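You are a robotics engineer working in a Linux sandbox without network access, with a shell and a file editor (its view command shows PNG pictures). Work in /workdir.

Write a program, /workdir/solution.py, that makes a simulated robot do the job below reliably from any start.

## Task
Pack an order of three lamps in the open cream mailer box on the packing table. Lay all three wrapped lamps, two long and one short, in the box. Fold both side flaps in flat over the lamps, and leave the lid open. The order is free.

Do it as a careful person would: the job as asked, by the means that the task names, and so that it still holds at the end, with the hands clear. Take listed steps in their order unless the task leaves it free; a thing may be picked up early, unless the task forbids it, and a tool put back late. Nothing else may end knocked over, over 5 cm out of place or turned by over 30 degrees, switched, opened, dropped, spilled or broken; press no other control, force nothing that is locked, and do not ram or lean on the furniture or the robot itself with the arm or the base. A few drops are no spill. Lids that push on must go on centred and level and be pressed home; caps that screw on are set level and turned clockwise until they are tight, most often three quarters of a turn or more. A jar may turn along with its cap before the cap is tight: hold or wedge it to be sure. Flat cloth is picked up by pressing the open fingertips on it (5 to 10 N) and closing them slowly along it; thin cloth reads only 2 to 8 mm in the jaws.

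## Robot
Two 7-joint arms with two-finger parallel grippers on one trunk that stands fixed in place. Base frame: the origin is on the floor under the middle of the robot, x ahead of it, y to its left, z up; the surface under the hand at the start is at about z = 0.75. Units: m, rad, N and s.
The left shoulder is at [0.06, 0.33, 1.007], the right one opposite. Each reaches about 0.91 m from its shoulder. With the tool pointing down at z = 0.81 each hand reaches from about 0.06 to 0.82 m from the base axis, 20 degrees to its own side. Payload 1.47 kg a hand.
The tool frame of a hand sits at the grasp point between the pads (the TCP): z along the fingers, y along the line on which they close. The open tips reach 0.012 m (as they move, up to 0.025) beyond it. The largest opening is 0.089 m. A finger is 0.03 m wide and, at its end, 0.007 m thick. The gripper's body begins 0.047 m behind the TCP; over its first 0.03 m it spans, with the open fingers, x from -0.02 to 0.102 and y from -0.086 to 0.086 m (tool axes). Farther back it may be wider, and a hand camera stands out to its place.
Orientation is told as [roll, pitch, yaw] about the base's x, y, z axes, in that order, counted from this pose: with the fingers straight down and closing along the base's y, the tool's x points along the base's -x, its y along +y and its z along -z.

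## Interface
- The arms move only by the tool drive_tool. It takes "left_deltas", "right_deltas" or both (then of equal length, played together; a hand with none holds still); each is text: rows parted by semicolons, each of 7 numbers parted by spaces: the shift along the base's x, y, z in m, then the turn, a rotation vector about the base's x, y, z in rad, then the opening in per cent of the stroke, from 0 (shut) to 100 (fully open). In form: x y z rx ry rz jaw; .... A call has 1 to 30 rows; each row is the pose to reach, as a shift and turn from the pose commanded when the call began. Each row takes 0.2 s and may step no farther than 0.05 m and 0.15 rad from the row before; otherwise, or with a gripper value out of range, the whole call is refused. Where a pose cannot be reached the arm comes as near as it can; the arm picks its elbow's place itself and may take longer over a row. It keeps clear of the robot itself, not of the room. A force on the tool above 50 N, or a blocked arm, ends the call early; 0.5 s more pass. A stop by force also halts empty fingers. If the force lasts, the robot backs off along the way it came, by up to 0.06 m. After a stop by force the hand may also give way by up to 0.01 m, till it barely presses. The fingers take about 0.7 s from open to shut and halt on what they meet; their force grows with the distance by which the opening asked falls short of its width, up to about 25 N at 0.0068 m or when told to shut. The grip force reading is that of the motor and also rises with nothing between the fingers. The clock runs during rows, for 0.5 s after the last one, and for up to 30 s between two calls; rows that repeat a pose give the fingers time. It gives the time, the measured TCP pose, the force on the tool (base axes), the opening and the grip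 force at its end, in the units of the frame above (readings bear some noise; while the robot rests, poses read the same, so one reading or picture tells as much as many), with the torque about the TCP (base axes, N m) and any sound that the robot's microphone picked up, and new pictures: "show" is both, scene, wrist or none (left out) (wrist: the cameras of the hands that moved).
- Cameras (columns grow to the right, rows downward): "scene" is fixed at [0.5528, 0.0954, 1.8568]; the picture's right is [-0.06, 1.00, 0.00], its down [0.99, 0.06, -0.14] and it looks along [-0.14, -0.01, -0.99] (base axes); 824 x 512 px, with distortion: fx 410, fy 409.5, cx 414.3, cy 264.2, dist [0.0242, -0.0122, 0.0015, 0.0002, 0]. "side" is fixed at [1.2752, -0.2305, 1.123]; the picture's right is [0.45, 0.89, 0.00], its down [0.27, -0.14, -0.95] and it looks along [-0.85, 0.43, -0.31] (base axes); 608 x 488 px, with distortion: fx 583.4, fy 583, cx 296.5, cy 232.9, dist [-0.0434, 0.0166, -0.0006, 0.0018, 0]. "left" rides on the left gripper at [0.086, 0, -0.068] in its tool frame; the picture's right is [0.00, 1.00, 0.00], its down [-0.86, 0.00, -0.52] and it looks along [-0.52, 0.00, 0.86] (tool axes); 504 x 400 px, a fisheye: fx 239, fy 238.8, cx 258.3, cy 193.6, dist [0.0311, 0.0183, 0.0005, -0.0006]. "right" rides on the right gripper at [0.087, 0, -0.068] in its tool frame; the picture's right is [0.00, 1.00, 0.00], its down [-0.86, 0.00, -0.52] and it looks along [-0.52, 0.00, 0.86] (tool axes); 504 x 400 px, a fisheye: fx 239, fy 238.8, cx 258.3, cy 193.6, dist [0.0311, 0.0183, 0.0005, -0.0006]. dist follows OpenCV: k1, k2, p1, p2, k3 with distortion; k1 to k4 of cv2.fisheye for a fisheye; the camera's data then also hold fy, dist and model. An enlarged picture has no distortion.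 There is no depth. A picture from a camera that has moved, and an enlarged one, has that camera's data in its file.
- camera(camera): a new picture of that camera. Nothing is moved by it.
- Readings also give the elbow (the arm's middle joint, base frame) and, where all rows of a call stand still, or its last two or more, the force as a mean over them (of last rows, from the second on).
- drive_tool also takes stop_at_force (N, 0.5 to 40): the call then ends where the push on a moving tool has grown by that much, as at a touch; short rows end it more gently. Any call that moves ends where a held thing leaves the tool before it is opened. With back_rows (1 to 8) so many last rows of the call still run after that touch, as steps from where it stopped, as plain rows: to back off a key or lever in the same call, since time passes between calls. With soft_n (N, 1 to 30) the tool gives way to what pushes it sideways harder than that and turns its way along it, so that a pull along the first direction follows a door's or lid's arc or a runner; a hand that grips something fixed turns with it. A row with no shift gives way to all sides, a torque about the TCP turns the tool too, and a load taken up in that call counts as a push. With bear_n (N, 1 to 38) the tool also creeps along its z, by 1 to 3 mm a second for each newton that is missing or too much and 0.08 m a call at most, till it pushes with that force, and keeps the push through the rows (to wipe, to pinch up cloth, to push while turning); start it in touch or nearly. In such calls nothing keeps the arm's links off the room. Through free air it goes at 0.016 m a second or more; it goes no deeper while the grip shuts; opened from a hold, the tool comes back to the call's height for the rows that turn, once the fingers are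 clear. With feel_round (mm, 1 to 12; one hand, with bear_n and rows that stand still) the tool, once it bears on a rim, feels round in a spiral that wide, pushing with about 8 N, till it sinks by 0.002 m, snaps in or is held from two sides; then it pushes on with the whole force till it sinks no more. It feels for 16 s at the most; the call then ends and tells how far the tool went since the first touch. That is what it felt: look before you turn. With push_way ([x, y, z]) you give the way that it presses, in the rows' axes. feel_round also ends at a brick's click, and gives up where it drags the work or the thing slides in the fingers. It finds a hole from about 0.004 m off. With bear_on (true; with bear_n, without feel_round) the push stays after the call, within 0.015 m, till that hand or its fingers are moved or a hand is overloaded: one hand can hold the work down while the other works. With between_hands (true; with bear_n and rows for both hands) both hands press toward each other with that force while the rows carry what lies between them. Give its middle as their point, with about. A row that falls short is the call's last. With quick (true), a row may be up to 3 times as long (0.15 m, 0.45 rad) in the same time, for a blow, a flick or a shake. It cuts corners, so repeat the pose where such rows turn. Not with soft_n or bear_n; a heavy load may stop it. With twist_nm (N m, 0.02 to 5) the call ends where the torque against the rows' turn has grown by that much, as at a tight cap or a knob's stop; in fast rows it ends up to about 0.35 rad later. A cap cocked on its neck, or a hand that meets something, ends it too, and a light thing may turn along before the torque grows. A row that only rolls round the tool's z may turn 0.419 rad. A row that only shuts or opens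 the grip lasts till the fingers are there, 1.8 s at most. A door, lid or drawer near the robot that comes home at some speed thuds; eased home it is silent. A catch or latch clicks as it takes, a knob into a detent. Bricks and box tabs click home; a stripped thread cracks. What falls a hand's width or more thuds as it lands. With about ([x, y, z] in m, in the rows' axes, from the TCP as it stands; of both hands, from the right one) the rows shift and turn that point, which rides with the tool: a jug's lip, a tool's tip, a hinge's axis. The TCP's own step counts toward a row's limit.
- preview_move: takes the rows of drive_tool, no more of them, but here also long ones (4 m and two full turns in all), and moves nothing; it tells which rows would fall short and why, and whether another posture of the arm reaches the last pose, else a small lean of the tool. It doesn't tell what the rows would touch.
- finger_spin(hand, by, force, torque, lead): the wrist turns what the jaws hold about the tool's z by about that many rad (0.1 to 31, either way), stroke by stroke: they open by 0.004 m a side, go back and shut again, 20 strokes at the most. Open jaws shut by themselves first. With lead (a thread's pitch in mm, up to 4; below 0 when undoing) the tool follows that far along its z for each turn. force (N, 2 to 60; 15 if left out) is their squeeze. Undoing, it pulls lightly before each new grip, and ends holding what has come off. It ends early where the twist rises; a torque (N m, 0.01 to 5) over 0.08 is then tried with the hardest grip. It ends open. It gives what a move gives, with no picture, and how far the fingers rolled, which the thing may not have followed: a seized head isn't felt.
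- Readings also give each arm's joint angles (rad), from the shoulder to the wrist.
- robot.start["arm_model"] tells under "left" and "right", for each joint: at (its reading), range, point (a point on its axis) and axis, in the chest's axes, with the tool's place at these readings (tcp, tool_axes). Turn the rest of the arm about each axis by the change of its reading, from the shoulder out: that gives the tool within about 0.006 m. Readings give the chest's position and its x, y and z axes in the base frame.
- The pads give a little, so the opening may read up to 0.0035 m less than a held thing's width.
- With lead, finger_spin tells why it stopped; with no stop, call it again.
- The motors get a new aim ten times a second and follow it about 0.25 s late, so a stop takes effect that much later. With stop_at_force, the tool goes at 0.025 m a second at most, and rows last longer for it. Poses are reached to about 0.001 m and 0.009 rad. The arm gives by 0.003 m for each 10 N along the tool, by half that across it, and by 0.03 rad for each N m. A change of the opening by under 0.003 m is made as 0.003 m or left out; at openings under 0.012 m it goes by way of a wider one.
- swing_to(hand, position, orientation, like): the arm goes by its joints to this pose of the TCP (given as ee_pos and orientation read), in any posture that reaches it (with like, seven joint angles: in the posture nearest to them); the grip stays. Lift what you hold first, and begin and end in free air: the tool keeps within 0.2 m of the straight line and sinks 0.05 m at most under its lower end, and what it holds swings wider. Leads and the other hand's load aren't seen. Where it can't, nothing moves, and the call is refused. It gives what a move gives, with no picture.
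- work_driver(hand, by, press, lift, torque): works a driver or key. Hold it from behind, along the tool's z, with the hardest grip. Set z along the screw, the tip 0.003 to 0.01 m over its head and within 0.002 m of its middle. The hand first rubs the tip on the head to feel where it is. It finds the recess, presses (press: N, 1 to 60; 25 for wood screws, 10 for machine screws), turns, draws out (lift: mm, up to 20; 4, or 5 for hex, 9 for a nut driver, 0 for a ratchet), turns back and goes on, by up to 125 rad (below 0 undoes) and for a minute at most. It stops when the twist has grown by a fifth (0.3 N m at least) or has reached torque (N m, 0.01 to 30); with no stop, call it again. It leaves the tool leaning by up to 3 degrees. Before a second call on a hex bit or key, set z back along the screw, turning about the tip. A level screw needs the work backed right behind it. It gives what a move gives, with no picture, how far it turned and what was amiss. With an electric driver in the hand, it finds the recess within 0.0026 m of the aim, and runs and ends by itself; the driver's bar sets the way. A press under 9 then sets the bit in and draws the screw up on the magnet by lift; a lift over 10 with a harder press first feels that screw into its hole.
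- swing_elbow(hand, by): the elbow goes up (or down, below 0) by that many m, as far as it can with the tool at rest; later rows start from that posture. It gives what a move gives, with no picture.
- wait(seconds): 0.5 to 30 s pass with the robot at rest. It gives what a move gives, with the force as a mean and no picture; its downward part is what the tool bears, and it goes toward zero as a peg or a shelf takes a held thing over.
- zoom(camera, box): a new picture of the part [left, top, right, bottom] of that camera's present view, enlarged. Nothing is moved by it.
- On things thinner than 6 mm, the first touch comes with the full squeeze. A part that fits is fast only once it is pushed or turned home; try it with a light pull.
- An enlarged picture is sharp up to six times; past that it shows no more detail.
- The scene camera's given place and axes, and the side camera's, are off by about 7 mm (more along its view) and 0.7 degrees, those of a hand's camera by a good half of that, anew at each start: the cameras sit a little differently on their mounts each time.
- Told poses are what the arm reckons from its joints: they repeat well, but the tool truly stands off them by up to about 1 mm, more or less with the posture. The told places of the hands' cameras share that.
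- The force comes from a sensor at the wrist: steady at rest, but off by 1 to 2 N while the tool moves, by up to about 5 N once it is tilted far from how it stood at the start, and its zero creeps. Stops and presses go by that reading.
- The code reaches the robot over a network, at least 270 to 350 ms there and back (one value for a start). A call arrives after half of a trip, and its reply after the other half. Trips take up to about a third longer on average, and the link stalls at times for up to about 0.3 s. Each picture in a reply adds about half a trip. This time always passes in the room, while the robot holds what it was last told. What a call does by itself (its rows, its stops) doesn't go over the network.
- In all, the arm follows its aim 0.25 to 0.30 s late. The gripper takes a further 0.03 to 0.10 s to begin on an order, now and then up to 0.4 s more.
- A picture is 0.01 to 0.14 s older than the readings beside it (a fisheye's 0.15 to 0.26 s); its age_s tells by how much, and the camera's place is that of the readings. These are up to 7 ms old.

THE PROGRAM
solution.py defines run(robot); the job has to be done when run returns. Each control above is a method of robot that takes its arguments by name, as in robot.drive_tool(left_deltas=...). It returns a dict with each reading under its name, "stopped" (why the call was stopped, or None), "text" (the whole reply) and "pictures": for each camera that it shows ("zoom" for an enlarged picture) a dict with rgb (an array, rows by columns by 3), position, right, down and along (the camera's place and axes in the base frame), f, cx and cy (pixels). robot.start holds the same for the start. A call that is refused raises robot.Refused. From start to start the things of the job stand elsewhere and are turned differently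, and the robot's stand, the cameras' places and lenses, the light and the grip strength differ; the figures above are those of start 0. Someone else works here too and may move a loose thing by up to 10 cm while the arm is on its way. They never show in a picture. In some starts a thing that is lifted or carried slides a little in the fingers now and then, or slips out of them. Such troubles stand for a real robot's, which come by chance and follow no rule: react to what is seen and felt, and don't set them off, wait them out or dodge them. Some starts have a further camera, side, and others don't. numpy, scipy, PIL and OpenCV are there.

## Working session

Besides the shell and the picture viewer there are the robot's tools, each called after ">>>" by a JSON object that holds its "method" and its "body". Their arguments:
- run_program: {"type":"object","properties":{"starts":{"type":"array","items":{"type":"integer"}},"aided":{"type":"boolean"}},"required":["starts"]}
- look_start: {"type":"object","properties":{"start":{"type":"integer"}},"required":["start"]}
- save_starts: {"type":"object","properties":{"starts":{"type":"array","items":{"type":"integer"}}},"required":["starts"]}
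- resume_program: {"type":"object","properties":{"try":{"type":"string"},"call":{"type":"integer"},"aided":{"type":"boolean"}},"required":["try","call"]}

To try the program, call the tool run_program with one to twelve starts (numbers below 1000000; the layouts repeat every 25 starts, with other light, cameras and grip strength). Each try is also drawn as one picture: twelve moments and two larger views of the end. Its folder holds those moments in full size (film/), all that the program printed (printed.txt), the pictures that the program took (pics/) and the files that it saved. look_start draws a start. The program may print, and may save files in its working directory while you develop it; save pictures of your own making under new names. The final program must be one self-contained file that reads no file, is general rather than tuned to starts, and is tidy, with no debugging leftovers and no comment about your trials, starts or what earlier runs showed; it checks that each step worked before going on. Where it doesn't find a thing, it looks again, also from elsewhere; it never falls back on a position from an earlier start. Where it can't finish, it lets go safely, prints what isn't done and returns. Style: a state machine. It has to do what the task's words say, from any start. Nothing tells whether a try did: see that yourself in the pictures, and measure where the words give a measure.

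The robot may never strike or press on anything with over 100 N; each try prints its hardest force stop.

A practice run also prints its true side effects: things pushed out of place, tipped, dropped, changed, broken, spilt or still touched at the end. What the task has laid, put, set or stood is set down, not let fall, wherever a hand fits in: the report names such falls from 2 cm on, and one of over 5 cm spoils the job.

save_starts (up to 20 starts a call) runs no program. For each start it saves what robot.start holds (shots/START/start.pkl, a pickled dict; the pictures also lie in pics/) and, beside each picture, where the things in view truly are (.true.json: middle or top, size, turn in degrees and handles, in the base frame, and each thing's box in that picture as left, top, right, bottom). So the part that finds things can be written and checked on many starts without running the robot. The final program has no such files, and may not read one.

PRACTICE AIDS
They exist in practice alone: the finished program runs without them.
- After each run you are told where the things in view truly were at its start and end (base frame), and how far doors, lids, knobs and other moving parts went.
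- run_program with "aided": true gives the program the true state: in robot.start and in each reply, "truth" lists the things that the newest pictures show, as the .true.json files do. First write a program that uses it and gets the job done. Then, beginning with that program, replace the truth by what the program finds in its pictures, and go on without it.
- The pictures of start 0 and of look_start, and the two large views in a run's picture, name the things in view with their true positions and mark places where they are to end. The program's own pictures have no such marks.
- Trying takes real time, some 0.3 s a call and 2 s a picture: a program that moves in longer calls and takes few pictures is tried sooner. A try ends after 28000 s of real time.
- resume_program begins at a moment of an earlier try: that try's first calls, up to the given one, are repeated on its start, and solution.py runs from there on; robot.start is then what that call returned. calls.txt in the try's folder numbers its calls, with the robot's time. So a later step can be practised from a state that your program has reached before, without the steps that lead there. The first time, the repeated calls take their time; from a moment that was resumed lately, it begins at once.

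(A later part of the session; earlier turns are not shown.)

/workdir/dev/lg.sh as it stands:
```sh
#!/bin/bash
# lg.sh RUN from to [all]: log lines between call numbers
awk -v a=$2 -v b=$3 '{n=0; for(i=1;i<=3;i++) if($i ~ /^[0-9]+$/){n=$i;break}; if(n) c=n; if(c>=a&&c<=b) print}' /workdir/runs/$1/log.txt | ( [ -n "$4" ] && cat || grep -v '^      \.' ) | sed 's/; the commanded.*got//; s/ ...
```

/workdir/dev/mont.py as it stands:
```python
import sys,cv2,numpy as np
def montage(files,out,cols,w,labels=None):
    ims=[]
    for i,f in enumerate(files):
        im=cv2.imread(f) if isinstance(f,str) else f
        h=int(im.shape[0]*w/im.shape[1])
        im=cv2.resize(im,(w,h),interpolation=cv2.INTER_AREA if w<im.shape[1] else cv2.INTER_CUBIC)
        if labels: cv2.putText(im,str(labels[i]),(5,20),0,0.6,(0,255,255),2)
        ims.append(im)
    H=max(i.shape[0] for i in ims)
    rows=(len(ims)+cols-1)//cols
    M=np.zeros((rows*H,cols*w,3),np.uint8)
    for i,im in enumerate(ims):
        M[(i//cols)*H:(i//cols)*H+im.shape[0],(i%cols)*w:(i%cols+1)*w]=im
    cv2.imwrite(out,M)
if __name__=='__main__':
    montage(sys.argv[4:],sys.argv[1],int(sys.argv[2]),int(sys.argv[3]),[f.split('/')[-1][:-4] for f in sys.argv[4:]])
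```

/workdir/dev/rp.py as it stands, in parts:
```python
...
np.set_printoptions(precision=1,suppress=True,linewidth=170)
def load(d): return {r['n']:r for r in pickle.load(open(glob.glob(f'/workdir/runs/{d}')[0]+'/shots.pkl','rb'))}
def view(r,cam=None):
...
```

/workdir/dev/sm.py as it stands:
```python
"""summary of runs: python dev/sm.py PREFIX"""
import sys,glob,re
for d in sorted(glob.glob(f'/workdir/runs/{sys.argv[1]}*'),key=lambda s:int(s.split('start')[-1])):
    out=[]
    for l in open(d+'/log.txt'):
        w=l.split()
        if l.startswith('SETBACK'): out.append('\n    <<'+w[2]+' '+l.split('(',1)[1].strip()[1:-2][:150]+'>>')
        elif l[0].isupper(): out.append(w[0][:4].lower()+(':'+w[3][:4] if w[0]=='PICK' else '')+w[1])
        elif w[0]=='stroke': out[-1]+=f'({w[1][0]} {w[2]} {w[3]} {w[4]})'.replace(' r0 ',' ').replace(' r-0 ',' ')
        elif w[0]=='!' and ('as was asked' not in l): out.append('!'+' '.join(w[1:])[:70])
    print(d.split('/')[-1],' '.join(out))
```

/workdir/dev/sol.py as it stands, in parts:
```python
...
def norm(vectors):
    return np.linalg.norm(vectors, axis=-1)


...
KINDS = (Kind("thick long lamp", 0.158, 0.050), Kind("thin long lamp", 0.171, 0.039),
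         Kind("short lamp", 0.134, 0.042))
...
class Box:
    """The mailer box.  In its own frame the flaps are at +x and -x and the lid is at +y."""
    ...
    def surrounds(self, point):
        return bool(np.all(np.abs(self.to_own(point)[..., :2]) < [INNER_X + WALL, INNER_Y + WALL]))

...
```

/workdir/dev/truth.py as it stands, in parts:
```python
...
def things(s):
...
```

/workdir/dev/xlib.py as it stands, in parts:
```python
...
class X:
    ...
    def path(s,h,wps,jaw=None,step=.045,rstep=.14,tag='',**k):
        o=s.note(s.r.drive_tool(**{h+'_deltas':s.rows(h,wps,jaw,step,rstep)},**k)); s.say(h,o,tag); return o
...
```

>>> {"method": "run_program", "body": {"starts": [25,26,27,28,29,30,31,32,33,34,35,36], "aided": true}}

```text
start 25: the program ran to its end; ended at 334 s after 153 calls; force stops 0; side effects: none; picture: runs/019_start25/film.png
truly, at the start (base frame, m): long wrapped lamp middle [0.404, -0.033, 0.771], turned 39.0 degrees; mailer box top [0.751, 0.201, 0.753], turned -163.0 degrees; long wrapped lamp middle [0.242, -0.014, 0.771], turned -140.0 degrees; short wrapped lamp middle [0.404, 0.234, 0.771], turned -168.0 degrees; mailer box right flap middle [0.644, 0.166, 0.843], turned to 110.0 degrees (shut 0.0, open 180.0); mailer box left flap middle [0.859, 0.232, 0.843], turned to 110.0 degrees (shut 0.0, open 180.0); white weighing tray middle [0.545, 0.558, 0.762], turned -90.0 degrees; green pass sticker middle [0.5, 0.651, 0.751], turned -90.0 degrees; mailer box lid middle [0.804, 0.029, 0.81], turned to 180.9 degrees (shut 0.0, open 180.0); green pass sticker middle [0.55, 0.655, 0.751], turned -80.0 degrees; sticker sheet middle [0.55, 0.655, 0.75], turned -86.0 degrees; mailer box tuck flap middle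 [0.832, -0.06, 0.824], turned to 68.0 degrees (shut 90.0, open 0.0); green pass sticker middle [0.6, 0.659, 0.751], turned -70.0 degrees; blue bin middle [0.65, -0.332, 0.815], turned -96.0 degrees; large bubble wrap sheet middle [0.661, -0.334, 0.774], its own corners [[0.535, -0.223, 0.793], [0.506, -0.414, 0.786], [0.799, -0.444, 0.789], [0.809, -0.252, 0.789]], 89% lying open; mailer box middle [0.751, 0.201, 0.78], turned -163.0 degrees
truly, at the end (base frame, m): long wrapped lamp middle [0.736, 0.267, 0.774], turned 105.0 degrees; mailer box top [0.751, 0.201, 0.753], turned -163.0 degrees; long wrapped lamp middle [0.775, 0.143, 0.774], turned -70.0 degrees; short wrapped lamp middle [0.749, 0.209, 0.774], turned 105.0 degrees; mailer box right flap middle [0.692, 0.18, 0.808], turned to -0.0 degrees (shut 0.0, open 180.0); mailer box left flap middle [0.812, 0.217, 0.808], turned to -0.0 degrees (shut 0.0, open 180.0); white weighing tray middle [0.545, 0.558, 0.762], turned -90.0 degrees; sticker sheet middle [0.55, 0.655, 0.75], turned -86.0 degrees
truly, parts that move: mailer box right flap turns from 0 (shut) to 180 (open) degrees: 110 at the start, -0 to 110.1 on the way, -0 at the end; mailer box left flap turns from 0 (shut) to 180 (open) degrees: 110 at the start, -0 to 110.1 on the way, -0 at the end; mailer box lid turns from 0 (shut) to 180 (open) degrees: 180.9 at the start, 180.9 to 181.9 on the way, 181.9 at the end; mailer box tuck flap turns from 90 (shut) to 0 (open) degrees: 68 at the start, 67.9 to 68 on the way, 67.9 at the end
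All three lamps lie in the box, both side flaps are folded in, and the lid is open.

start 26: the program ran to its end; ended at 423 s after 183 calls; force stops 0; side effects: none; picture: runs/019_start26/film.png
truly, at the start (base frame, m): long wrapped lamp middle [0.335, -0.101, 0.771], turned -156.0 degrees; mailer box top [0.827, 0.004, 0.753], turned 86.0 degrees; long wrapped lamp middle [0.345, -0.271, 0.771], turned 92.0 degrees; short wrapped lamp middle [0.478, 0.189, 0.771], turned 65.0 degrees; mailer box right flap middle [0.832, 0.116, 0.843], turned to 110.0 degrees (shut 0.0, open 180.0); mailer box left flap middle [0.817, -0.108, 0.843], turned to 110.0 degrees (shut 0.0, open 180.0); mailer box tuck flap middle [0.554, 0.022, 0.824], turned to 68.0 degrees (shut 90.0, open 0.0); mailer box lid middle [0.647, 0.016, 0.81], turned to 180.9 degrees (shut 0.0, open 180.0); blue bin middle [0.699, -0.332, 0.815], turned -96.0 degrees; large bubble wrap sheet middle [0.711, -0.334, 0.774], its own corners [[0.585, -0.223, 0.793], [0.556, -0.414, 0.786], [0.849, -0.444, 0.789], [0.859, -0.252, 0.789]], 89% lying open; small bubble wrap sheet middle [0.699, -0.333, 0.755], its own corners [[0.562, -0.235, 0.755], [0.547, -0.406, 0.755], [0.836, -0.432, 0.755], [0.851, -0.261, 0.755]], 100% lying open; small bubble wrap sheet middle [0.707, -0.332, 0.76], its own corners [[0.572, -0.231, 0.76], [0.554, -0.402, 0.76], [0.842, -0.433, 0.76], [0.86, -0.262, 0.76]], 100% lying open; small bubble wrap sheet middle [0.717, -0.334, 0.765], its own corners [[0.581, -0.235, 0.765], [0.565, -0.406, 0.765], [0.853, -0.434, 0.764], [0.87, -0.262, 0.765]], 100% lying open
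truly, at the end (base frame, m): long wrapped lamp middle [0.759, 0.014, 0.774], turned -9.0 degrees; mailer box top [0.826, 0.002, 0.753], turned 86.0 degrees; long wrapped lamp middle [0.884, -0.002, 0.774], turned 1.0 degrees; short wrapped lamp middle [0.818, -0.012, 0.774], turned -6.0 degrees; mailer box right flap middle [0.828, 0.065, 0.808], turned to -0.0 degrees (shut 0.0, open 180.0); mailer box left flap middle [0.818, -0.06, 0.808], turned to -0.0 degrees (shut 0.0, open 180.0); white weighing tray middle [0.595, 0.558, 0.762], turned -90.0 degrees
truly, parts that move: mailer box right flap turns from 0 (shut) to 180 (open) degrees: 110 at the start, -0 to 111.9 on the way, -0 at the end; mailer box left flap turns from 0 (shut) to 180 (open) degrees: 110 at the start, -0 to 110.1 on the way, -0 at the end; mailer box tuck flap turns from 90 (shut) to 0 (open) degrees: 68 at the start, 67.9 to 68 on the way, 67.9 at the end; mailer box lid turns from 0 (shut) to 180 (open) degrees: 180.9 at the start, 180.9 to 182.6 on the way, 182.6 at the end
All three lamps lie in the box, both side flaps are folded in, and the lid is open.

start 27: the program ran to its end; ended at 411 s after 182 calls; force stops 0; side effects: none; picture: runs/019_start27/film.png
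truly, at the start (base frame, m): long wrapped lamp middle [0.325, 0.059, 0.771], turned 108.0 degrees; mailer box top [0.654, 0.213, 0.753], turned -150.0 degrees; long wrapped lamp middle [0.397, -0.202, 0.771], turned 151.0 degrees; short wrapped lamp middle [0.357, 0.183, 0.771], turned -131.0 degrees; mailer box right flap middle [0.558, 0.154, 0.843], turned to 110.0 degrees (shut 0.0, open 180.0); mailer box left flap middle [0.752, 0.268, 0.843], turned to 110.0 degrees (shut 0.0, open 180.0); white weighing tray middle [0.595, 0.558, 0.762], turned -90.0 degrees; green pass sticker middle [0.55, 0.651, 0.751], turned -90.0 degrees; green pass sticker middle [0.6, 0.655, 0.751], turned -80.0 degrees; sticker sheet middle [0.6, 0.655, 0.75], turned -86.0 degrees; mailer box middle [0.654, 0.213, 0.78], turned -150.0 degrees; green pass sticker middle [0.65, 0.659, 0.751], turned -70.0 degrees; parcel scale tare button middle [0.537, 0.791, 0.769], slid to -0.0 (shut 0.0, open 0.002)
truly, at the end (base frame, m): long wrapped lamp middle [0.617, 0.27, 0.774], turned 120.0 degrees; mailer box top [0.655, 0.213, 0.753], turned -150.0 degrees; long wrapped lamp middle [0.687, 0.16, 0.774], turned 119.0 degrees; short wrapped lamp middle [0.651, 0.218, 0.774], turned 119.0 degrees; mailer box right flap middle [0.602, 0.179, 0.808], turned to -0.0 degrees (shut 0.0, open 180.0); mailer box left flap middle [0.71, 0.242, 0.808], turned to -0.0 degrees (shut 0.0, open 180.0); green pass sticker middle [0.55, 0.651, 0.751], turned -90.0 degrees; white weighing tray middle [0.595, 0.558, 0.762], turned -90.0 degrees
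truly, parts that move: mailer box right flap turns from 0 (shut) to 180 (open) degrees: 110 at the start, -0 to 110.1 on the way, -0 at the end; mailer box left flap turns from 0 (shut) to 180 (open) degrees: 110 at the start, -0 to 110.1 on the way, -0 at the end; parcel scale tare button slides from 0 (shut) to 2 (open) mm: -0 at the start, -0 to -0 on the way, -0 at the end; mailer box lid turns from 0 (shut) to 180 (open) degrees: 180.9 at the start, 180.9 to 182 on the way, 182 at the end; mailer box tuck flap turns from 90 (shut) to 0 (open) degrees: 68 at the start, 67.9 to 68 on the way, 67.9 at the end
pick: stopped in row 1 (left hand): the held thing left the tool; the commanded pose is now the measured one
All three lamps lie in the box, both side flaps are folded in, and the lid is open.

start 28: the program ran to its end; ended at 367 s after 156 calls; force stops 0; side effects: none; picture: runs/019_start28/film.png
truly, at the start (base frame, m): long wrapped lamp middle [0.535, -0.042, 0.771], turned -149.0 degrees; mailer box top [0.755, -0.013, 0.753], turned 41.0 degrees; long wrapped lamp middle [0.382, -0.337, 0.771], turned -93.0 degrees; short wrapped lamp middle [0.307, 0.213, 0.771], turned -115.0 degrees; mailer box right flap middle [0.838, 0.063, 0.843], turned to 110.0 degrees (shut 0.0, open 180.0); mailer box left flap middle [0.669, -0.086, 0.843], turned to 110.0 degrees (shut 0.0, open 180.0); mailer box tuck flap middle [0.573, 0.191, 0.824], turned to 68.0 degrees (shut 90.0, open 0.0); mailer box lid middle [0.636, 0.122, 0.81], turned to 180.9 degrees (shut 0.0, open 180.0); blue bin middle [0.699, -0.382, 0.815], turned -96.0 degrees; large bubble wrap sheet middle [0.711, -0.384, 0.774], its own corners [[0.585, -0.273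, 0.793], [0.556, -0.464, 0.786], [0.849, -0.494, 0.789], [0.859, -0.302, 0.789]], 89% lying open; small bubble wrap sheet middle [0.699, -0.383, 0.755], its own corners [[0.562, -0.285, 0.755], [0.547, -0.456, 0.755], [0.836, -0.482, 0.755], [0.851, -0.311, 0.755]], 100% lying open; small bubble wrap sheet middle [0.707, -0.382, 0.76], its own corners [[0.572, -0.281, 0.76], [0.554, -0.452, 0.76], [0.842, -0.483, 0.76], [0.86, -0.312, 0.76]], 100% lying open; small bubble wrap sheet middle [0.717, -0.384, 0.765], its own corners [[0.581, -0.285, 0.765], [0.565, -0.456, 0.765], [0.853, -0.484, 0.764], [0.87, -0.312, 0.765]], 100% lying open; mailer box middle [0.755, -0.013, 0.78], turned 41.0 degrees
truly, at the end (base frame, m): long wrapped lamp middle [0.713, 0.04, 0.774], turned -53.0 degrees; mailer box top [0.755, -0.013, 0.753], turned 41.0 degrees; long wrapped lamp middle [0.799, -0.057, 0.774], turned -45.0 degrees; short wrapped lamp middle [0.751, -0.011, 0.774], turned 130.0 degrees; mailer box right flap middle [0.801, 0.03, 0.808], turned to -0.0 degrees (shut 0.0, open 180.0); mailer box left flap middle [0.706, -0.053, 0.808], turned to -0.0 degrees (shut 0.0, open 180.0); green pass sticker middle [0.55, 0.601, 0.751], turned -90.0 degrees; white weighing tray middle [0.595, 0.508, 0.762], turned -90.0 degrees; green pass sticker middle [0.6, 0.605, 0.751], turned -80.0 degrees; sticker sheet middle [0.6, 0.605, 0.75], turned -86.0 degrees
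truly, parts that move: mailer box right flap turns from 0 (shut) to 180 (open) degrees: 110 at the start, -0 to 110.1 on the way, -0 at the end; mailer box left flap turns from 0 (shut) to 180 (open) degrees: 110 at the start, -0 to 110.1 on the way, -0 at the end; mailer box tuck flap turns from 90 (shut) to 0 (open) degrees: 68 at the start, 67.9 to 68 on the way, 67.9 at the end; mailer box lid turns from 0 (shut) to 180 (open) degrees: 180.9 at the start, 180.9 to 182 on the way, 182 at the end; parcel scale tare button slides from 0 (shut) to 2 (open) mm: -0 at the start, -0 to -0 on the way, -0 at the end
All three lamps lie in the box, both side flaps are folded in, and the lid is open.

start 29: the program ran to its end; ended at 455 s after 205 calls; force stops 0; side effects: none; picture: runs/019_start29/film.png
truly, at the start (base frame, m): long wrapped lamp middle [0.379, 0.012, 0.771], turned -95.0 degrees; mailer box top [0.853, 0.097, 0.753], turned 85.0 degrees; long wrapped lamp middle [0.398, -0.414, 0.771], turned -1.0 degrees; short wrapped lamp middle [0.428, 0.259, 0.771], turned -17.0 degrees; mailer box right flap middle [0.861, 0.209, 0.843], turned to 110.0 degrees (shut 0.0, open 180.0); mailer box left flap middle [0.84, -0.015, 0.843], turned to 110.0 degrees (shut 0.0, open 180.0); mailer box tuck flap middle [0.581, 0.122, 0.824], turned to 68.0 degrees (shut 90.0, open 0.0); mailer box lid middle [0.674, 0.113, 0.81], turned to 180.9 degrees (shut 0.0, open 180.0); blue bin middle [0.699, -0.382, 0.815], turned -96.0 degrees
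truly, at the end (base frame, m): long wrapped lamp middle [0.782, 0.101, 0.774], turned -8.0 degrees; mailer box top [0.85, 0.095, 0.753], turned 84.0 degrees; long wrapped lamp middle [0.846, 0.093, 0.774], turned -5.0 degrees; short wrapped lamp middle [0.914, 0.08, 0.774], turned -11.0 degrees; mailer box right flap middle [0.854, 0.158, 0.808], turned to -0.0 degrees (shut 0.0, open 180.0); mailer box left flap middle [0.842, 0.033, 0.808], turned to -0.0 degrees (shut 0.0, open 180.0); green pass sticker middle [0.55, 0.601, 0.751], turned -90.0 degrees; white weighing tray middle [0.595, 0.508, 0.762], turned -90.0 degrees; parcel scale tare button middle [0.538, 0.74, 0.769], slid to -0.0 (shut 0.0, open 0.002); green pass sticker middle [0.6, 0.605, 0.751], turned -80.0 degrees; sticker sheet middle [0.6, 0.605, 0.75], turned -86.0 degrees
truly, parts that move: mailer box right flap turns from 0 (shut) to 180 (open) degrees: 110 at the start, -0 to 111.5 on the way, -0 at the end; mailer box left flap turns from 0 (shut) to 180 (open) degrees: 110 at the start, -0 to 111.5 on the way, -0 at the end; mailer box tuck flap turns from 90 (shut) to 0 (open) degrees: 68 at the start, 67.9 to 68 on the way, 67.9 at the end; mailer box lid turns from 0 (shut) to 180 (open) degrees: 180.9 at the start, 180.9 to 182.5 on the way, 182.5 at the end; parcel scale tare button slides from 0 (shut) to 2 (open) mm: -0 at the start, -0 to -0 on the way, -0 at the end
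lay: from close by, there is no safe way to do this
All three lamps lie in the box, both side flaps are folded in, and the lid is open.

start 30: the program ran to its end; ended at 392 s after 178 calls; force stops 0; side effects: none; picture: runs/019_start30/film.png
truly, at the start (base frame, m): long wrapped lamp middle [0.325, -0.007, 0.771], turned 43.0 degrees; mailer box top [0.706, 0.202, 0.753], turned 151.0 degrees; long wrapped lamp middle [0.625, -0.076, 0.771], turned 102.0 degrees; short wrapped lamp middle [0.322, 0.2, 0.771], turned 41.0 degrees; mailer box right flap middle [0.607, 0.255, 0.843], turned to 110.0 degrees (shut 0.0, open 180.0); mailer box left flap middle [0.803, 0.145, 0.843], turned to 110.0 degrees (shut 0.0, open 180.0); mailer box tuck flap middle [0.573, -0.037, 0.824], turned to 68.0 degrees (shut 90.0, open 0.0); mailer box lid middle [0.618, 0.045, 0.81], turned to 180.9 degrees (shut 0.0, open 180.0); blue bin middle [0.7, -0.332, 0.815], turned -96.0 degrees; large bubble wrap sheet middle [0.711, -0.334, 0.774], its own corners [[0.585, -0.223, 0.793], [0.556, -0.414, 0.786], [0.849, -0.444, 0.789], [0.859, -0.252, 0.789]], 89% lying open; small bubble wrap sheet middle [0.707, -0.332, 0.76], its own corners [[0.572, -0.231, 0.76], [0.554, -0.402, 0.76], [0.842, -0.433, 0.76], [0.86, -0.262, 0.76]], 100% lying open; small bubble wrap sheet middle [0.699, -0.333, 0.755], its own corners [[0.562, -0.235, 0.755], [0.547, -0.406, 0.755], [0.836, -0.432, 0.755], [0.851, -0.26, 0.755]], 100% lying open; small bubble wrap sheet middle [0.717, -0.334, 0.765], its own corners [[0.581, -0.235, 0.765], [0.565, -0.406, 0.765], [0.853, -0.433, 0.764], [0.87, -0.262, 0.765]], 100% lying open; mailer box middle [0.706, 0.202, 0.78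], turned 151.0 degrees
truly, at the end (base frame, m): long wrapped lamp middle [0.675, 0.138, 0.774], turned 60.0 degrees; mailer box top [0.705, 0.198, 0.753], turned 150.0 degrees; long wrapped lamp middle [0.742, 0.249, 0.774], turned 59.0 degrees; short wrapped lamp middle [0.707, 0.195, 0.774], turned 58.0 degrees; mailer box right flap middle [0.649, 0.227, 0.808], turned to -0.0 degrees (shut 0.0, open 180.0); mailer box left flap middle [0.759, 0.165, 0.808], turned to -0.0 degrees (shut 0.0, open 180.0); green pass sticker middle [0.55, 0.651, 0.751], turned -90.0 degrees; white weighing tray middle [0.595, 0.558, 0.762], turned -90.0 degrees
truly, parts that move: mailer box right flap turns from 0 (shut) to 180 (open) degrees: 110 at the start, -0 to 112.3 on the way, -0 at the end; mailer box left flap turns from 0 (shut) to 180 (open) degrees: 110 at the start, -0 to 110.1 on the way, -0 at the end; mailer box tuck flap turns from 90 (shut) to 0 (open) degrees: 68 at the start, 67.9 to 68 on the way, 67.9 at the end; mailer box lid turns from 0 (shut) to 180 (open) degrees: 180.9 at the start, 180.9 to 182.8 on the way, 182.8 at the end
All three lamps lie in the box, both side flaps are folded in, and the lid is open.

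start 31: the program ran to its end; ended at 354 s after 152 calls; force stops 0; side effects: none; picture: runs/019_start31/film.png
truly, at the start (base frame, m): long wrapped lamp middle [0.419, 0.13, 0.771], turned -176.0 degrees; mailer box top [0.643, 0.035, 0.753], turned -101.0 degrees; long wrapped lamp middle [0.305, -0.221, 0.771], turned -110.0 degrees; short wrapped lamp middle [0.24, 0.102, 0.771], turned -103.0 degrees; mailer box right flap middle [0.623, -0.076, 0.843], turned to 110.0 degrees (shut 0.0, open 180.0); mailer box left flap middle [0.668, 0.145, 0.843], turned to 110.0 degrees (shut 0.0, open 180.0); mailer box middle [0.643, 0.035, 0.78], turned -101.0 degrees
truly, at the end (base frame, m): long wrapped lamp middle [0.58, 0.047, 0.774], turned 171.0 degrees; mailer box top [0.643, 0.035, 0.753], turned -101.0 degrees; long wrapped lamp middle [0.701, 0.018, 0.774], turned -15.0 degrees; short wrapped lamp middle [0.638, 0.038, 0.774], turned -14.0 degrees; mailer box right flap middle [0.633, -0.027, 0.808], turned to -0.0 degrees (shut 0.0, open 180.0); mailer box left flap middle [0.658, 0.096, 0.808], turned to -0.0 degrees (shut 0.0, open 180.0); green pass sticker middle [0.5, 0.601, 0.751], turned -90.0 degrees; white weighing tray middle [0.545, 0.508, 0.762], turned -90.0 degrees; green pass sticker middle [0.55, 0.605, 0.751], turned -80.0 degrees; sticker sheet middle [0.55, 0.605, 0.75], turned -86.0 degrees; green pass sticker middle [0.6, 0.608, 0.751], turned -70.0 degrees
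truly, parts that move: mailer box right flap turns from 0 (shut) to 180 (open) degrees: 110 at the start, -0 to 110.1 on the way, -0 at the end; mailer box left flap turns from 0 (shut) to 180 (open) degrees: 110 at the start, -0 to 110.1 on the way, -0 at the end; parcel scale tare button slides from 0 (shut) to 2 (open) mm: -0 at the start, -0 to -0 on the way, -0 at the end; mailer box lid turns from 0 (shut) to 180 (open) degrees: 180.9 at the start, 180.9 to 181.9 on the way, 181.9 at the end; mailer box tuck flap turns from 90 (shut) to 0 (open) degrees: 68 at the start, 67.9 to 68 on the way, 67.9 at the end
All three lamps lie in the box, both side flaps are folded in, and the lid is open.

start 32: the program ran to its end; ended at 389 s after 178 calls; force stops 0; side effects: none; picture: runs/019_start32/film.png
truly, at the start (base frame, m): long wrapped lamp middle [0.489, -0.033, 0.771], turned -157.0 degrees; mailer box top [0.764, 0.077, 0.753], turned 122.0 degrees; long wrapped lamp middle [0.303, -0.106, 0.771], turned 67.0 degrees; short wrapped lamp middle [0.459, 0.23, 0.771], turned -54.0 degrees; mailer box right flap middle [0.702, 0.171, 0.843], turned to 110.0 degrees (shut 0.0, open 180.0); mailer box left flap middle [0.822, -0.02, 0.843], turned to 110.0 degrees (shut 0.0, open 180.0); mailer box tuck flap middle [0.533, -0.07, 0.824], turned to 68.0 degrees (shut 90.0, open 0.0); mailer box lid middle [0.612, -0.019, 0.81], turned to 180.9 degrees (shut 0.0, open 180.0); mailer box middle [0.764, 0.077, 0.78], turned 122.0 degrees; white weighing tray middle [0.595, 0.558, 0.762], turned -90.0 degrees
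truly, at the end (base frame, m): long wrapped lamp middle [0.71, 0.037, 0.774], turned -146.0 degrees; mailer box top [0.764, 0.076, 0.753], turned 122.0 degrees; long wrapped lamp middle [0.816, 0.103, 0.774], turned 31.0 degrees; short wrapped lamp middle [0.758, 0.07, 0.774], turned 30.0 degrees; mailer box right flap middle [0.728, 0.128, 0.808], turned to -0.0 degrees (shut 0.0, open 180.0); mailer box left flap middle [0.795, 0.022, 0.808], turned to -0.0 degrees (shut 0.0, open 180.0); green pass sticker middle [0.55, 0.651, 0.751], turned -90.0 degrees; white weighing tray middle [0.595, 0.558, 0.762], turned -90.0 degrees
truly, parts that move: mailer box right flap turns from 0 (shut) to 180 (open) degrees: 110 at the start, -0 to 110.8 on the way, -0 at the end; mailer box left flap turns from 0 (shut) to 180 (open) degrees: 110 at the start, -0 to 110.1 on the way, -0 at the end; mailer box tuck flap turns from 90 (shut) to 0 (open) degrees: 68 at the start, 67.9 to 68 on the way, 67.9 at the end; mailer box lid turns from 0 (shut) to 180 (open) degrees: 180.9 at the start, 180.9 to 182.5 on the way, 182.5 at the end
All three lamps lie in the box, both side flaps are folded in, and the lid is open.

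start 33: the program ran to its end; ended at 395 s after 176 calls; force stops 0; side effects: none; picture: runs/019_start33/film.png
truly, at the start (base frame, m): long wrapped lamp middle [0.478, 0.052, 0.771], turned 17.0 degrees; mailer box top [0.684, 0.136, 0.753], turned 63.0 degrees; long wrapped lamp middle [0.345, -0.293, 0.771], turned -131.0 degrees; short wrapped lamp middle [0.491, 0.414, 0.771], turned -79.0 degrees; mailer box right flap middle [0.732, 0.238, 0.843], turned to 110.0 degrees (shut 0.0, open 180.0); mailer box left flap middle [0.632, 0.036, 0.843], turned to 110.0 degrees (shut 0.0, open 180.0); mailer box tuck flap middle [0.439, 0.257, 0.824], turned to 68.0 degrees (shut 90.0, open 0.0); mailer box lid middle [0.523, 0.216, 0.81], turned to 180.9 degrees (shut 0.0, open 180.0)
truly, at the end (base frame, m): long wrapped lamp middle [0.625, 0.169, 0.774], turned 150.0 degrees; mailer box top [0.684, 0.135, 0.753], turned 63.0 degrees; long wrapped lamp middle [0.741, 0.118, 0.774], turned -21.0 degrees; short wrapped lamp middle [0.681, 0.14, 0.774], turned -29.0 degrees; mailer box right flap middle [0.71, 0.192, 0.808], turned to -0.0 degrees (shut 0.0, open 180.0); mailer box left flap middle [0.653, 0.08, 0.808], turned to -0.0 degrees (shut 0.0, open 180.0); mailer box tuck flap middle [0.44, 0.259, 0.818], turned to 67.9 degrees (shut 90.0, open 0.0); white weighing tray middle [0.595, 0.608, 0.762], turned -90.0 degrees; green pass sticker middle [0.55, 0.701, 0.751], turned -90.0 degrees
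truly, parts that move: mailer box right flap turns from 0 (shut) to 180 (open) degrees: 110 at the start, -0 to 111.5 on the way, -0 at the end; mailer box left flap turns from 0 (shut) to 180 (open) degrees: 110 at the start, -0 to 110.8 on the way, -0 at the end; mailer box tuck flap turns from 90 (shut) to 0 (open) degrees: 68 at the start, 67.9 to 68 on the way, 67.9 at the end; mailer box lid turns from 0 (shut) to 180 (open) degrees: 180.9 at the start, 180.9 to 182.7 on the way, 182.7 at the end; parcel scale tare button slides from 0 (shut) to 2 (open) mm: -0 at the start, -0 to -0 on the way, -0 at the end
All three lamps lie in the box, both side flaps are folded in, and the lid is open.

start 34: the program ran to its end; ended at 402 s after 179 calls; force stops 0; side effects: none; picture: runs/019_start34/film.png
truly, at the start (base frame, m): long wrapped lamp middle [0.326, 0.099, 0.771], turned -42.0 degrees; mailer box top [0.786, 0.084, 0.753], turned -14.0 degrees; long wrapped lamp middle [0.432, -0.217, 0.771], turned 0.0 degrees; short wrapped lamp middle [0.491, 0.125, 0.771], turned 43.0 degrees; mailer box right flap middle [0.896, 0.058, 0.843], turned to 110.0 degrees (shut 0.0, open 180.0); mailer box left flap middle [0.678, 0.114, 0.843], turned to 110.0 degrees (shut 0.0, open 180.0)
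truly, at the end (base frame, m): long wrapped lamp middle [0.807, 0.14, 0.774], turned 72.0 degrees; mailer box top [0.785, 0.076, 0.753], turned -15.0 degrees; long wrapped lamp middle [0.8, 0.075, 0.774], turned 76.0 degrees; short wrapped lamp middle [0.771, 0.013, 0.774], turned 74.0 degrees; mailer box right flap middle [0.847, 0.062, 0.808], turned to -0.0 degrees (shut 0.0, open 180.0); mailer box left flap middle [0.725, 0.094, 0.808], turned to -0.0 degrees (shut 0.0, open 180.0); green pass sticker middle [0.55, 0.651, 0.751], turned -90.0 degrees; white weighing tray middle [0.595, 0.558, 0.762], turned -90.0 degrees
truly, parts that move: mailer box right flap turns from 0 (shut) to 180 (open) degrees: 110 at the start, -0 to 110.1 on the way, -0 at the end; mailer box left flap turns from 0 (shut) to 180 (open) degrees: 110 at the start, -0 to 111 on the way, -0 at the end; mailer box lid turns from 0 (shut) to 180 (open) degrees: 180.9 at the start, 180.9 to 182.5 on the way, 182.5 at the end; mailer box tuck flap turns from 90 (shut) to 0 (open) degrees: 68 at the start, 67.9 to 68 on the way, 67.9 at the end
All three lamps lie in the box, both side flaps are folded in, and the lid is open.

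start 35: the program ran to its end; ended at 408 s after 186 calls; force stops 0; side effects: none; picture: runs/019_start35/film.png
truly, at the start (base frame, m): long wrapped lamp middle [0.323, -0.106, 0.771], turned 73.0 degrees; mailer box top [0.833, 0.049, 0.753], turned -129.0 degrees; long wrapped lamp middle [0.345, -0.344, 0.771], turned -112.0 degrees; short wrapped lamp middle [0.509, 0.305, 0.771], turned 115.0 degrees; mailer box right flap middle [0.764, -0.041, 0.843], turned to 110.0 degrees (shut 0.0, open 180.0); mailer box left flap middle [0.905, 0.135, 0.843], turned to 110.0 degrees (shut 0.0, open 180.0); blue bin middle [0.649, -0.282, 0.815], turned -96.0 degrees; large bubble wrap sheet middle [0.661, -0.284, 0.774], its own corners [[0.535, -0.173, 0.793], [0.506, -0.364, 0.786], [0.799, -0.394, 0.789], [0.809, -0.202, 0.789]], 89% lying open; small bubble wrap sheet middle [0.649, -0.283, 0.755], its own corners [[0.512, -0.185, 0.755], [0.497, -0.356, 0.755], [0.786, -0.382, 0.755], [0.801, -0.211, 0.755]], 100% lying open; small bubble wrap sheet middle [0.657, -0.282, 0.76], its own corners [[0.522, -0.181, 0.76], [0.504, -0.352, 0.76], [0.792, -0.383, 0.76], [0.81, -0.212, 0.76]], 100% lying open; small bubble wrap sheet middle [0.667, -0.284, 0.765], its own corners [[0.531, -0.185, 0.765], [0.515, -0.356, 0.765], [0.803, -0.384, 0.764], [0.82, -0.212, 0.765]], 100% lying open
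truly, at the end (base frame, m): long wrapped lamp middle [0.886, 0.011, 0.774], turned 141.0 degrees; mailer box top [0.833, 0.052, 0.753], turned -128.0 degrees; long wrapped lamp middle [0.788, 0.093, 0.774], turned -43.0 degrees; short wrapped lamp middle [0.829, 0.043, 0.774], turned 139.0 degrees; mailer box right flap middle [0.796, 0.001, 0.808], turned to -0.0 degrees (shut 0.0, open 180.0); mailer box left flap middle [0.874, 0.099, 0.808], turned to -0.0 degrees (shut 0.0, open 180.0); white weighing tray middle [0.545, 0.608, 0.762], turned -90.0 degrees; green pass sticker middle [0.5, 0.701, 0.751], turned -90.0 degrees; green pass sticker middle [0.55, 0.705, 0.751], turned -80.0 degrees; sticker sheet middle [0.55, 0.705, 0.75], turned -86.0 degrees
truly, parts that move: mailer box right flap turns from 0 (shut) to 180 (open) degrees: 110 at the start, -0 to 111.8 on the way, -0 at the end; mailer box left flap turns from 0 (shut) to 180 (open) degrees: 110 at the start, -0 to 110.1 on the way, -0 at the end; mailer box lid turns from 0 (shut) to 180 (open) degrees: 180.9 at the start, 180.9 to 183.2 on the way, 183.2 at the end; mailer box tuck flap turns from 90 (shut) to 0 (open) degrees: 68 at the start, 67.9 to 68 on the way, 67.9 at the end
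All three lamps lie in the box, both side flaps are folded in, and the lid is open.

start 36: the program ran to its end; ended at 419 s after 183 calls; force stops 0; side effects: none; picture: runs/019_start36/film.png
truly, at the start (base frame, m): long wrapped lamp middle [0.347, -0.072, 0.771], turned 88.0 degrees; mailer box top [0.713, 0.123, 0.753], turned 28.0 degrees; long wrapped lamp middle [0.385, -0.26, 0.771], turned 55.0 degrees; short wrapped lamp middle [0.423, 0.107, 0.771], turned 146.0 degrees; mailer box right flap middle [0.811, 0.178, 0.843], turned to 110.0 degrees (shut 0.0, open 180.0); mailer box left flap middle [0.613, 0.072, 0.843], turned to 110.0 degrees (shut 0.0, open 180.0); mailer box tuck flap middle [0.583, 0.364, 0.824], turned to 68.0 degrees (shut 90.0, open 0.0); mailer box lid middle [0.628, 0.281, 0.81], turned to 180.9 degrees (shut 0.0, open 180.0); mailer box middle [0.713, 0.123, 0.78], turned 28.0 degrees
truly, at the end (base frame, m): long wrapped lamp middle [0.678, 0.181, 0.774], turned -63.0 degrees; mailer box top [0.713, 0.123, 0.753], turned 28.0 degrees; long wrapped lamp middle [0.746, 0.069, 0.774], turned 118.0 degrees; short wrapped lamp middle [0.712, 0.129, 0.774], turned 117.0 degrees; mailer box right flap middle [0.768, 0.154, 0.808], turned to -0.0 degrees (shut 0.0, open 180.0); mailer box left flap middle [0.657, 0.095, 0.808], turned to -0.0 degrees (shut 0.0, open 180.0); mailer box tuck flap middle [0.584, 0.364, 0.82], turned to 67.9 degrees (shut 90.0, open 0.0)
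truly, parts that move: mailer box right flap turns from 0 (shut) to 180 (open) degrees: 110 at the start, -0 to 110.1 on the way, -0 at the end; mailer box left flap turns from 0 (shut) to 180 (open) degrees: 110 at the start, -0 to 110.1 on the way, -0 at the end; mailer box tuck flap turns from 90 (shut) to 0 (open) degrees: 68 at the start, 67.9 to 68 on the way, 67.9 at the end; mailer box lid turns from 0 (shut) to 180 (open) degrees: 180.9 at the start, 180.9 to 181.9 on the way, 181.9 at the end
pick: stopped in row 1 (left hand): the held thing left the tool; the commanded pose is now the measured one
All three lamps lie in the box, both side flaps are folded in, and the lid is open.
```

```bash
cd /workdir; python dev/sm.py 019_ | sed 's/([lr] p[^)]*)//g; s/; the commanded[^>]*//; s/stopped in//g' | cut -c1-330; for r in 27 36; do n=$(grep -m1 SETBACK runs/019_start$r/log.txt | awk '{print $3}'); bash dev/lg.sh 019_start$r $((n-4)) $((n+1)) all | sed 's/B(.*|/|/; s/ q \[.*//' | cut -c1-200; done
```

```text
019_start25 surv2 pick:thic20 lay35 nudg45 pick:thin55 lay69 nudg79 pick:shor87 lay101 fold111 fold122 surv134 done153
019_start26 surv2 slid20 pick:thic32 lay47 nudg57 pick:thin68 lay83 nudg93 pick:shor101 lay117 fold127 slid139 fold152 surv164 done183
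019_start27 surv2 pick:thic20 lay35 nudg45 pick:thin53 !63  row 1 (left hand): the held thing left the tool; the com !64  row 1 (left hand): the held thing left the tool; the com 
    <<64  row 1 (left hand): the held thing left the tool>> surv66 pick:thin84 lay98 nudg108 pick:shor116 lay131 fold141 fold152 surv163 done182
019_start28 surv2 pick:thic20 lay36 nudg46 pick:thin56 lay70 nudg80 pick:shor88 lay103 fold113 fold125 surv137 done156
019_start29 surv2 slid20 pick:shor33 lay49 nudg59 pick:thin69 lay83 nudg93 pick:thic101 lay115 
    <<117 from close by, there is no safe way to do this>> stag118 pick:thic128 lay141 fold151 slid163 fold175 surv186 done205
019_start30 surv2 slid20 pick:thic32 lay47 nudg57 pick:thin67 lay81 nudg91 pick:shor99 lay114 fold124 slid136 fold148 surv159 done178
019_start31 surv2 pick:thic20 lay33 nudg43 pick:thin51 !61  row 1 (left hand): the held thing left the tool; the com lay66 nudg76 pick:shor84 lay99 fold109 fold121 surv133 done152
019_start32 surv2 slid20 pick:thic32 lay47 nudg57 pick:thin67 lay81 nudg91 pick:shor99 lay114 fold124 slid136 fold148 surv159 done178
019_start33 surv2 slid20 pick:thic32 lay47 nudg57 pick:thin65 !75  row 1 (left hand): the held thing left the tool; the com lay80 nudg90 pick:shor98 lay113 fold123 slid134 fold146 surv157 done176
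019_start34 surv2 slid20 pick:thin32 lay46 nudg56 pick:shor64 lay79 nudg89 pick:thic97 lay112 fold122 slid135 fold148 surv160 done179
019_start35 surv2 slid20 pick:thin33 lay49 nudg59 pick:thic70 lay87 nudg97 pick:shor107 lay122 fold132 slid143 fold155 surv167 done186
019_start36 surv2 pick:thic20 lay35 nudg45 pick:thin53 !63  row 1 (left hand): the held thing left the tool; the com !64  row 1 (left hand): the held thing left the tool; the com 
    <<64  row 1 (left hand): the held thing left the tool>> surv66 pick:thin84 lay98 nudg108 pick:shor116 lay131 fold141 fold152 surv164 done183
 look 60 l z0.032 m0.00 | box[ 0.9 -2.1 -0.3] true 110.0,110.0 thin [-2 0 0 0] thick[1 1 0 0] short[ 1 -1 0 0]
 . 61 d t132.8 l [0.3227, 0.0586, 0.7824] F [0.3, 0.5, 0.3] w 0.0432 0.0
 . 62 d t133.9 l [0.3227, 0.0586, 0.7824] F [0.2, 0.4, 0.4] w 0.0393 0.1
 . 63 d t135.9 l [0.3226, 0.0586, 0.7826] F [0.3, 0.4, 0.4] w 0.0363 2.5
 ! 63 stopped in row 1 (left hand): the held thing left the tool; the commanded pose is now the measured one [0.3, 0.4, 0.4]
 . 64 d t137.1 l [0.3226, 0.0586, 0.7828] F [0.3, 0.3, 0.4] w 0.0363 4.2
 ! 64 stopped in row 1 (left hand): the held thing left the tool; the commanded pose is now the measured one [0.3, 0.3, 0.4]
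SETBACK pick 64 Setback('stopped in row 1 (left hand): the held thing left the tool; the commanded pose is now the measured one')
 . 65 d t138.4 l [0.3226, 0.0587, 0.7828] F [0.3, 0.4, 0.4] w 0.0495 0.0
 look 60 l z0.032 m0.00 | box[ 0.3 1.4 -0.3] true 110.0,110.0 thin [-1 1 0 0] thick[ 0 -1 0 0] short[2 0 0 0]
 . 61 d t138.5 l [0.3445, -0.07, 0.7825] F [-0.7, 0.2, 0.6] w 0.0431 0.1
 . 62 d t139.6 l [0.3445, -0.07, 0.7825] F [-0.6, 0.3, 0.7] w 0.0391 0.0
 . 63 d t141.9 l [0.3443, -0.0699, 0.7823] F [-0.3, 0.6, 0.7] w 0.0363 2.1
 ! 63 stopped in row 1 (left hand): the held thing left the tool; the commanded pose is now the measured one [-0.3, 0.6, 0.7]
 . 64 d t143.1 l [0.3442, -0.0699, 0.7825] F [-0.2, 0.5, 0.3] w 0.0363 2.0
 ! 64 stopped in row 1 (left hand): the held thing left the tool; the commanded pose is now the measured one [-0.2, 0.5, 0.3]
SETBACK pick 64 Setback('stopped in row 1 (left hand): the held thing left the tool; the commanded pose is now the measured one')
 . 65 d t144.3 l [0.3441, -0.0699, 0.7826] F [-0.3, 0.4, 0.3] w 0.0496 0.1
```

```bash
cd /workdir; cat > dev/dist.py <<'E'
"""scan aided runs for things that moved by themselves, and slides in the jaws"""
from rp import *
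import os
for dd in sorted(glob.glob('/workdir/runs/'+sys.argv[1]+'*')):
    if not os.path.exists(dd+'/shots.pkl'): continue
    S=pickle.load(open(dd+'/shots.pkl','rb')); last={}; out=[]; rel={}
    for r in S:
        for t in r['truth']:
            if 'lamp' in t['name']:
                k=KINDS.index(min(KINDS,key=lambda k:abs(k.length-max(t['size'])))); c=np.array(t['centre'])
                if r['load'] and r['load'][0]==k:
                    o=(c-r['tool'][0])@r['tool'][1]
                    if k in rel and norm(o-rel[k])>0.004: out.append(f"{r['n']}:slide{k}{(o-rel[k])*1e3}")
                    rel[k]=o; last.pop(k,None)
                else:
                    if r['state']=='pick' and norm(c-r['tool'][0])<0.04: rel[k]=(c-r['tool'][0])@r['tool'][1]
                    inb=r['box'] and Box(*r['box']).surrounds(c)
                    if k in last and norm(c-last[k])>0.008 and not inb: out.append(f"{r['n']}:moved{k}{(c-last[k])*1e3}")
                    last[k]=c
            elif t['name']=='mailer box right flap':
                c=np.array(t['pivot'])
                if 'b' in last and norm(c-last['b'])>0.008 and r['state']!='slide': out.append(f"{r['n']}:{r['state']}:box{(c-last['b'])*1e3}")
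                last['b']=c
    if out: print(dd[14:],*out)
E
python dev/dist.py '01[789]'
```

```text
017_start13 82:slide1[-1.2  0.1 10. ]
018_start16 73:slide1[-0.6 -0.2 -5. ]
018_start6 69:slide1[-1.3  0.7 -5.6]
019_start27 133:slide2[-4.6 -0.2 -1.2]
```

```bash
cd /workdir; cat > dev/t11.py <<'E'
from rp import *
from truth import things
import os
for dd in sorted(glob.glob('/workdir/runs/0*')):
    if not os.path.exists(dd+'/shots.pkl'): continue
    try: S=pickle.load(open(dd+'/shots.pkl','rb')); T=things(int(dd.split('start')[1])%25)
    except Exception as e: continue
    seen=set()
    for r in S:
        if not isinstance(r,dict): break
        for t in r.get('truth') or []:
            if 'lamp' in t['name'] and max(t['size']) not in seen:
                seen.add(max(t['size'])); d=min(norm(np.subtract(t['centre'],l['centre'])) for l in T['lamps'])
                if d>.004: print(dd,r['n'],t['name'],d)
E
python dev/t11.py; for x in "018_start16 60 75" "019_start27 122 136"; do bash dev/lg.sh $x all | sed 's/B(.*held/held/; s/B(.*|/|/; s/ q \[.*//; s/box\[.*110.[0-9]//' | cut -c1-200; done; du -sh runs
```

```text
 . 60 d t129.7 l [0.4025, -0.0125, 0.8726] F [0.0, 0.0, 0.8] w 0.0631 0.1
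 stroke left p10 r0 c0.0 o0.063 [403.2 -12.3 782.4]
 . 61 d t134.4 l [0.4032, -0.0124, 0.7826] F [-0.1, 0.2, 0.6] w 0.0631 0.1
 look 62 l z0.032 m0.00 |  thin [-3 0 0 1] thick[ 4 -1 0 -1] short[1 1 0 1]
 . 63 d t136.4 l [0.4033, -0.0125, 0.7827] F [0.0, 0.3, 0.6] w 0.0431 0.0
 . 64 d t137.7 l [0.4033, -0.0124, 0.7827] F [0.0, 0.2, 0.6] w 0.0392 0.1
 . 65 d t139.6 l [0.4033, -0.0125, 0.7823] F [0.1, 0.3, 0.8] w 0.0363 2.5
 . 66 d t140.9 l [0.4033, -0.0126, 0.7824] F [0.1, 0.3, 0.8] w 0.0352 13.8
 . 68 d t144.8 l [0.4031, -0.0124, 0.9998] F [0.0, -0.1, -0.1] w 0.0352 14.3
 look 69 l z0.250 m0.98 held[-2.6 0.2 11.8 11.9] |  thin [-1 0 0 2] thick[ 3 0 0 -1] short[1 1 0 1]
LAY 69 t145 thin long lamp -1 slid [-3. -1.1 0.5]
 . 70 s t148.2 l [0.6656, 0.0601, 1.0005] F [0.2, 0.3, -0.3] w 0.0352 14.6
 look 71 l z0.250 m0.97 held[-2.6 0.2 11.8 11.9] |  thin [-2 0 -1 2]t6 thick[-1 -2 0 -2] short[1 1 0 1]
 . 72 d t151.7 l [0.7231, 0.0362, 0.8758] F [0.2, 0.3, -0.4] w 0.0352 13.9
 look 73 l z0.127 m0.97 held[-2.6 0.2 11.8 11.9] |  thin [ 0 -1 -5 2]t7 thick[2 0 0 0] short[1 1 0 1]
 . 74 d t153.7 l [0.7234, 0.0363, 0.8773] F [0.3, 0.3, 0.0] w 0.0352 13.9
 stroke left p12 r6 c-0.3 o0.047 [722.9 36.5 787. ]
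 . 75 d t157.8 l [0.7225, 0.0366, 0.8008] F [0.4, 0.0, 0.0] w 0.0352 13.6
 . 122 d t274.6 l [0.3541, 0.1853, 0.7818] F [0.5, 0.6, -0.3] w 0.066 0.0
 look 123 l z0.032 m0.00 |  thin [-5 0 0 1] thick[ 0 -1 0 0] short[0 0 0 0]
 . 124 d t276.3 l [0.3541, 0.1853, 0.7821] F [0.4, 0.5, -0.4] w 0.0459 0.0
 . 125 d t277.9 l [0.3541, 0.1853, 0.7821] F [0.6, 0.4, -0.2] w 0.0419 0.1
 . 126 d t279.0 l [0.3541, 0.1853, 0.7822] F [0.5, 0.3, -0.1] w 0.0399 6.6
 . 127 d t280.0 l [0.3541, 0.1854, 0.7822] F [0.2, 0.5, -0.1] w 0.0399 7.3
 . 128 d t281.3 l [0.3541, 0.1854, 0.7823] F [0.5, 0.5, -0.1] w 0.0396 12.5
 . 130 d t285.1 l [0.3542, 0.1862, 0.9999] F [0.7, 0.5, -0.8] w 0.0396 12.2
 look 131 l z0.250 m0.97 held[ 1.4 0. 11.4 10. ] |  thin [-5 0 0 1] thick[ 1 -1 0 0] short[ 1 -1 0 1]
LAY 131 t285 short lamp -1 slid [ 2.9 0.5 -0.7]
 . 132 s t289.2 l [0.6338, 0.2233, 1.0005] F [0.0, 0.0, -1.1] w 0.0396 12.2
 look 133 l z0.250 m0.96 held[-4. 0.3 11.7 5.7] |  thin [-3 1 0 2] thick[-1 -2 0 0] short[ 2 0 -2 2]t5
 . 134 d t292.6 l [0.6496, 0.2141, 0.8766] F [0.2, 0.1, -0.5] w 0.0396 12.0
 look 135 l z0.126 m0.95 held[-4. 0.3 11.7 5.7] |  thin [ 0 -1 0 -1] thick[-1 -2 0 -2] short[2 0 0 1]t2
 . 136 d t294.7 l [0.6485, 0.2166, 0.876] F [-0.2, 0.0, -1.0] w 0.0396 11.8
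 stroke left p6 r-0 c0.3 o0.050 [648.8 216.2 786. ]
3.6G	runs
```

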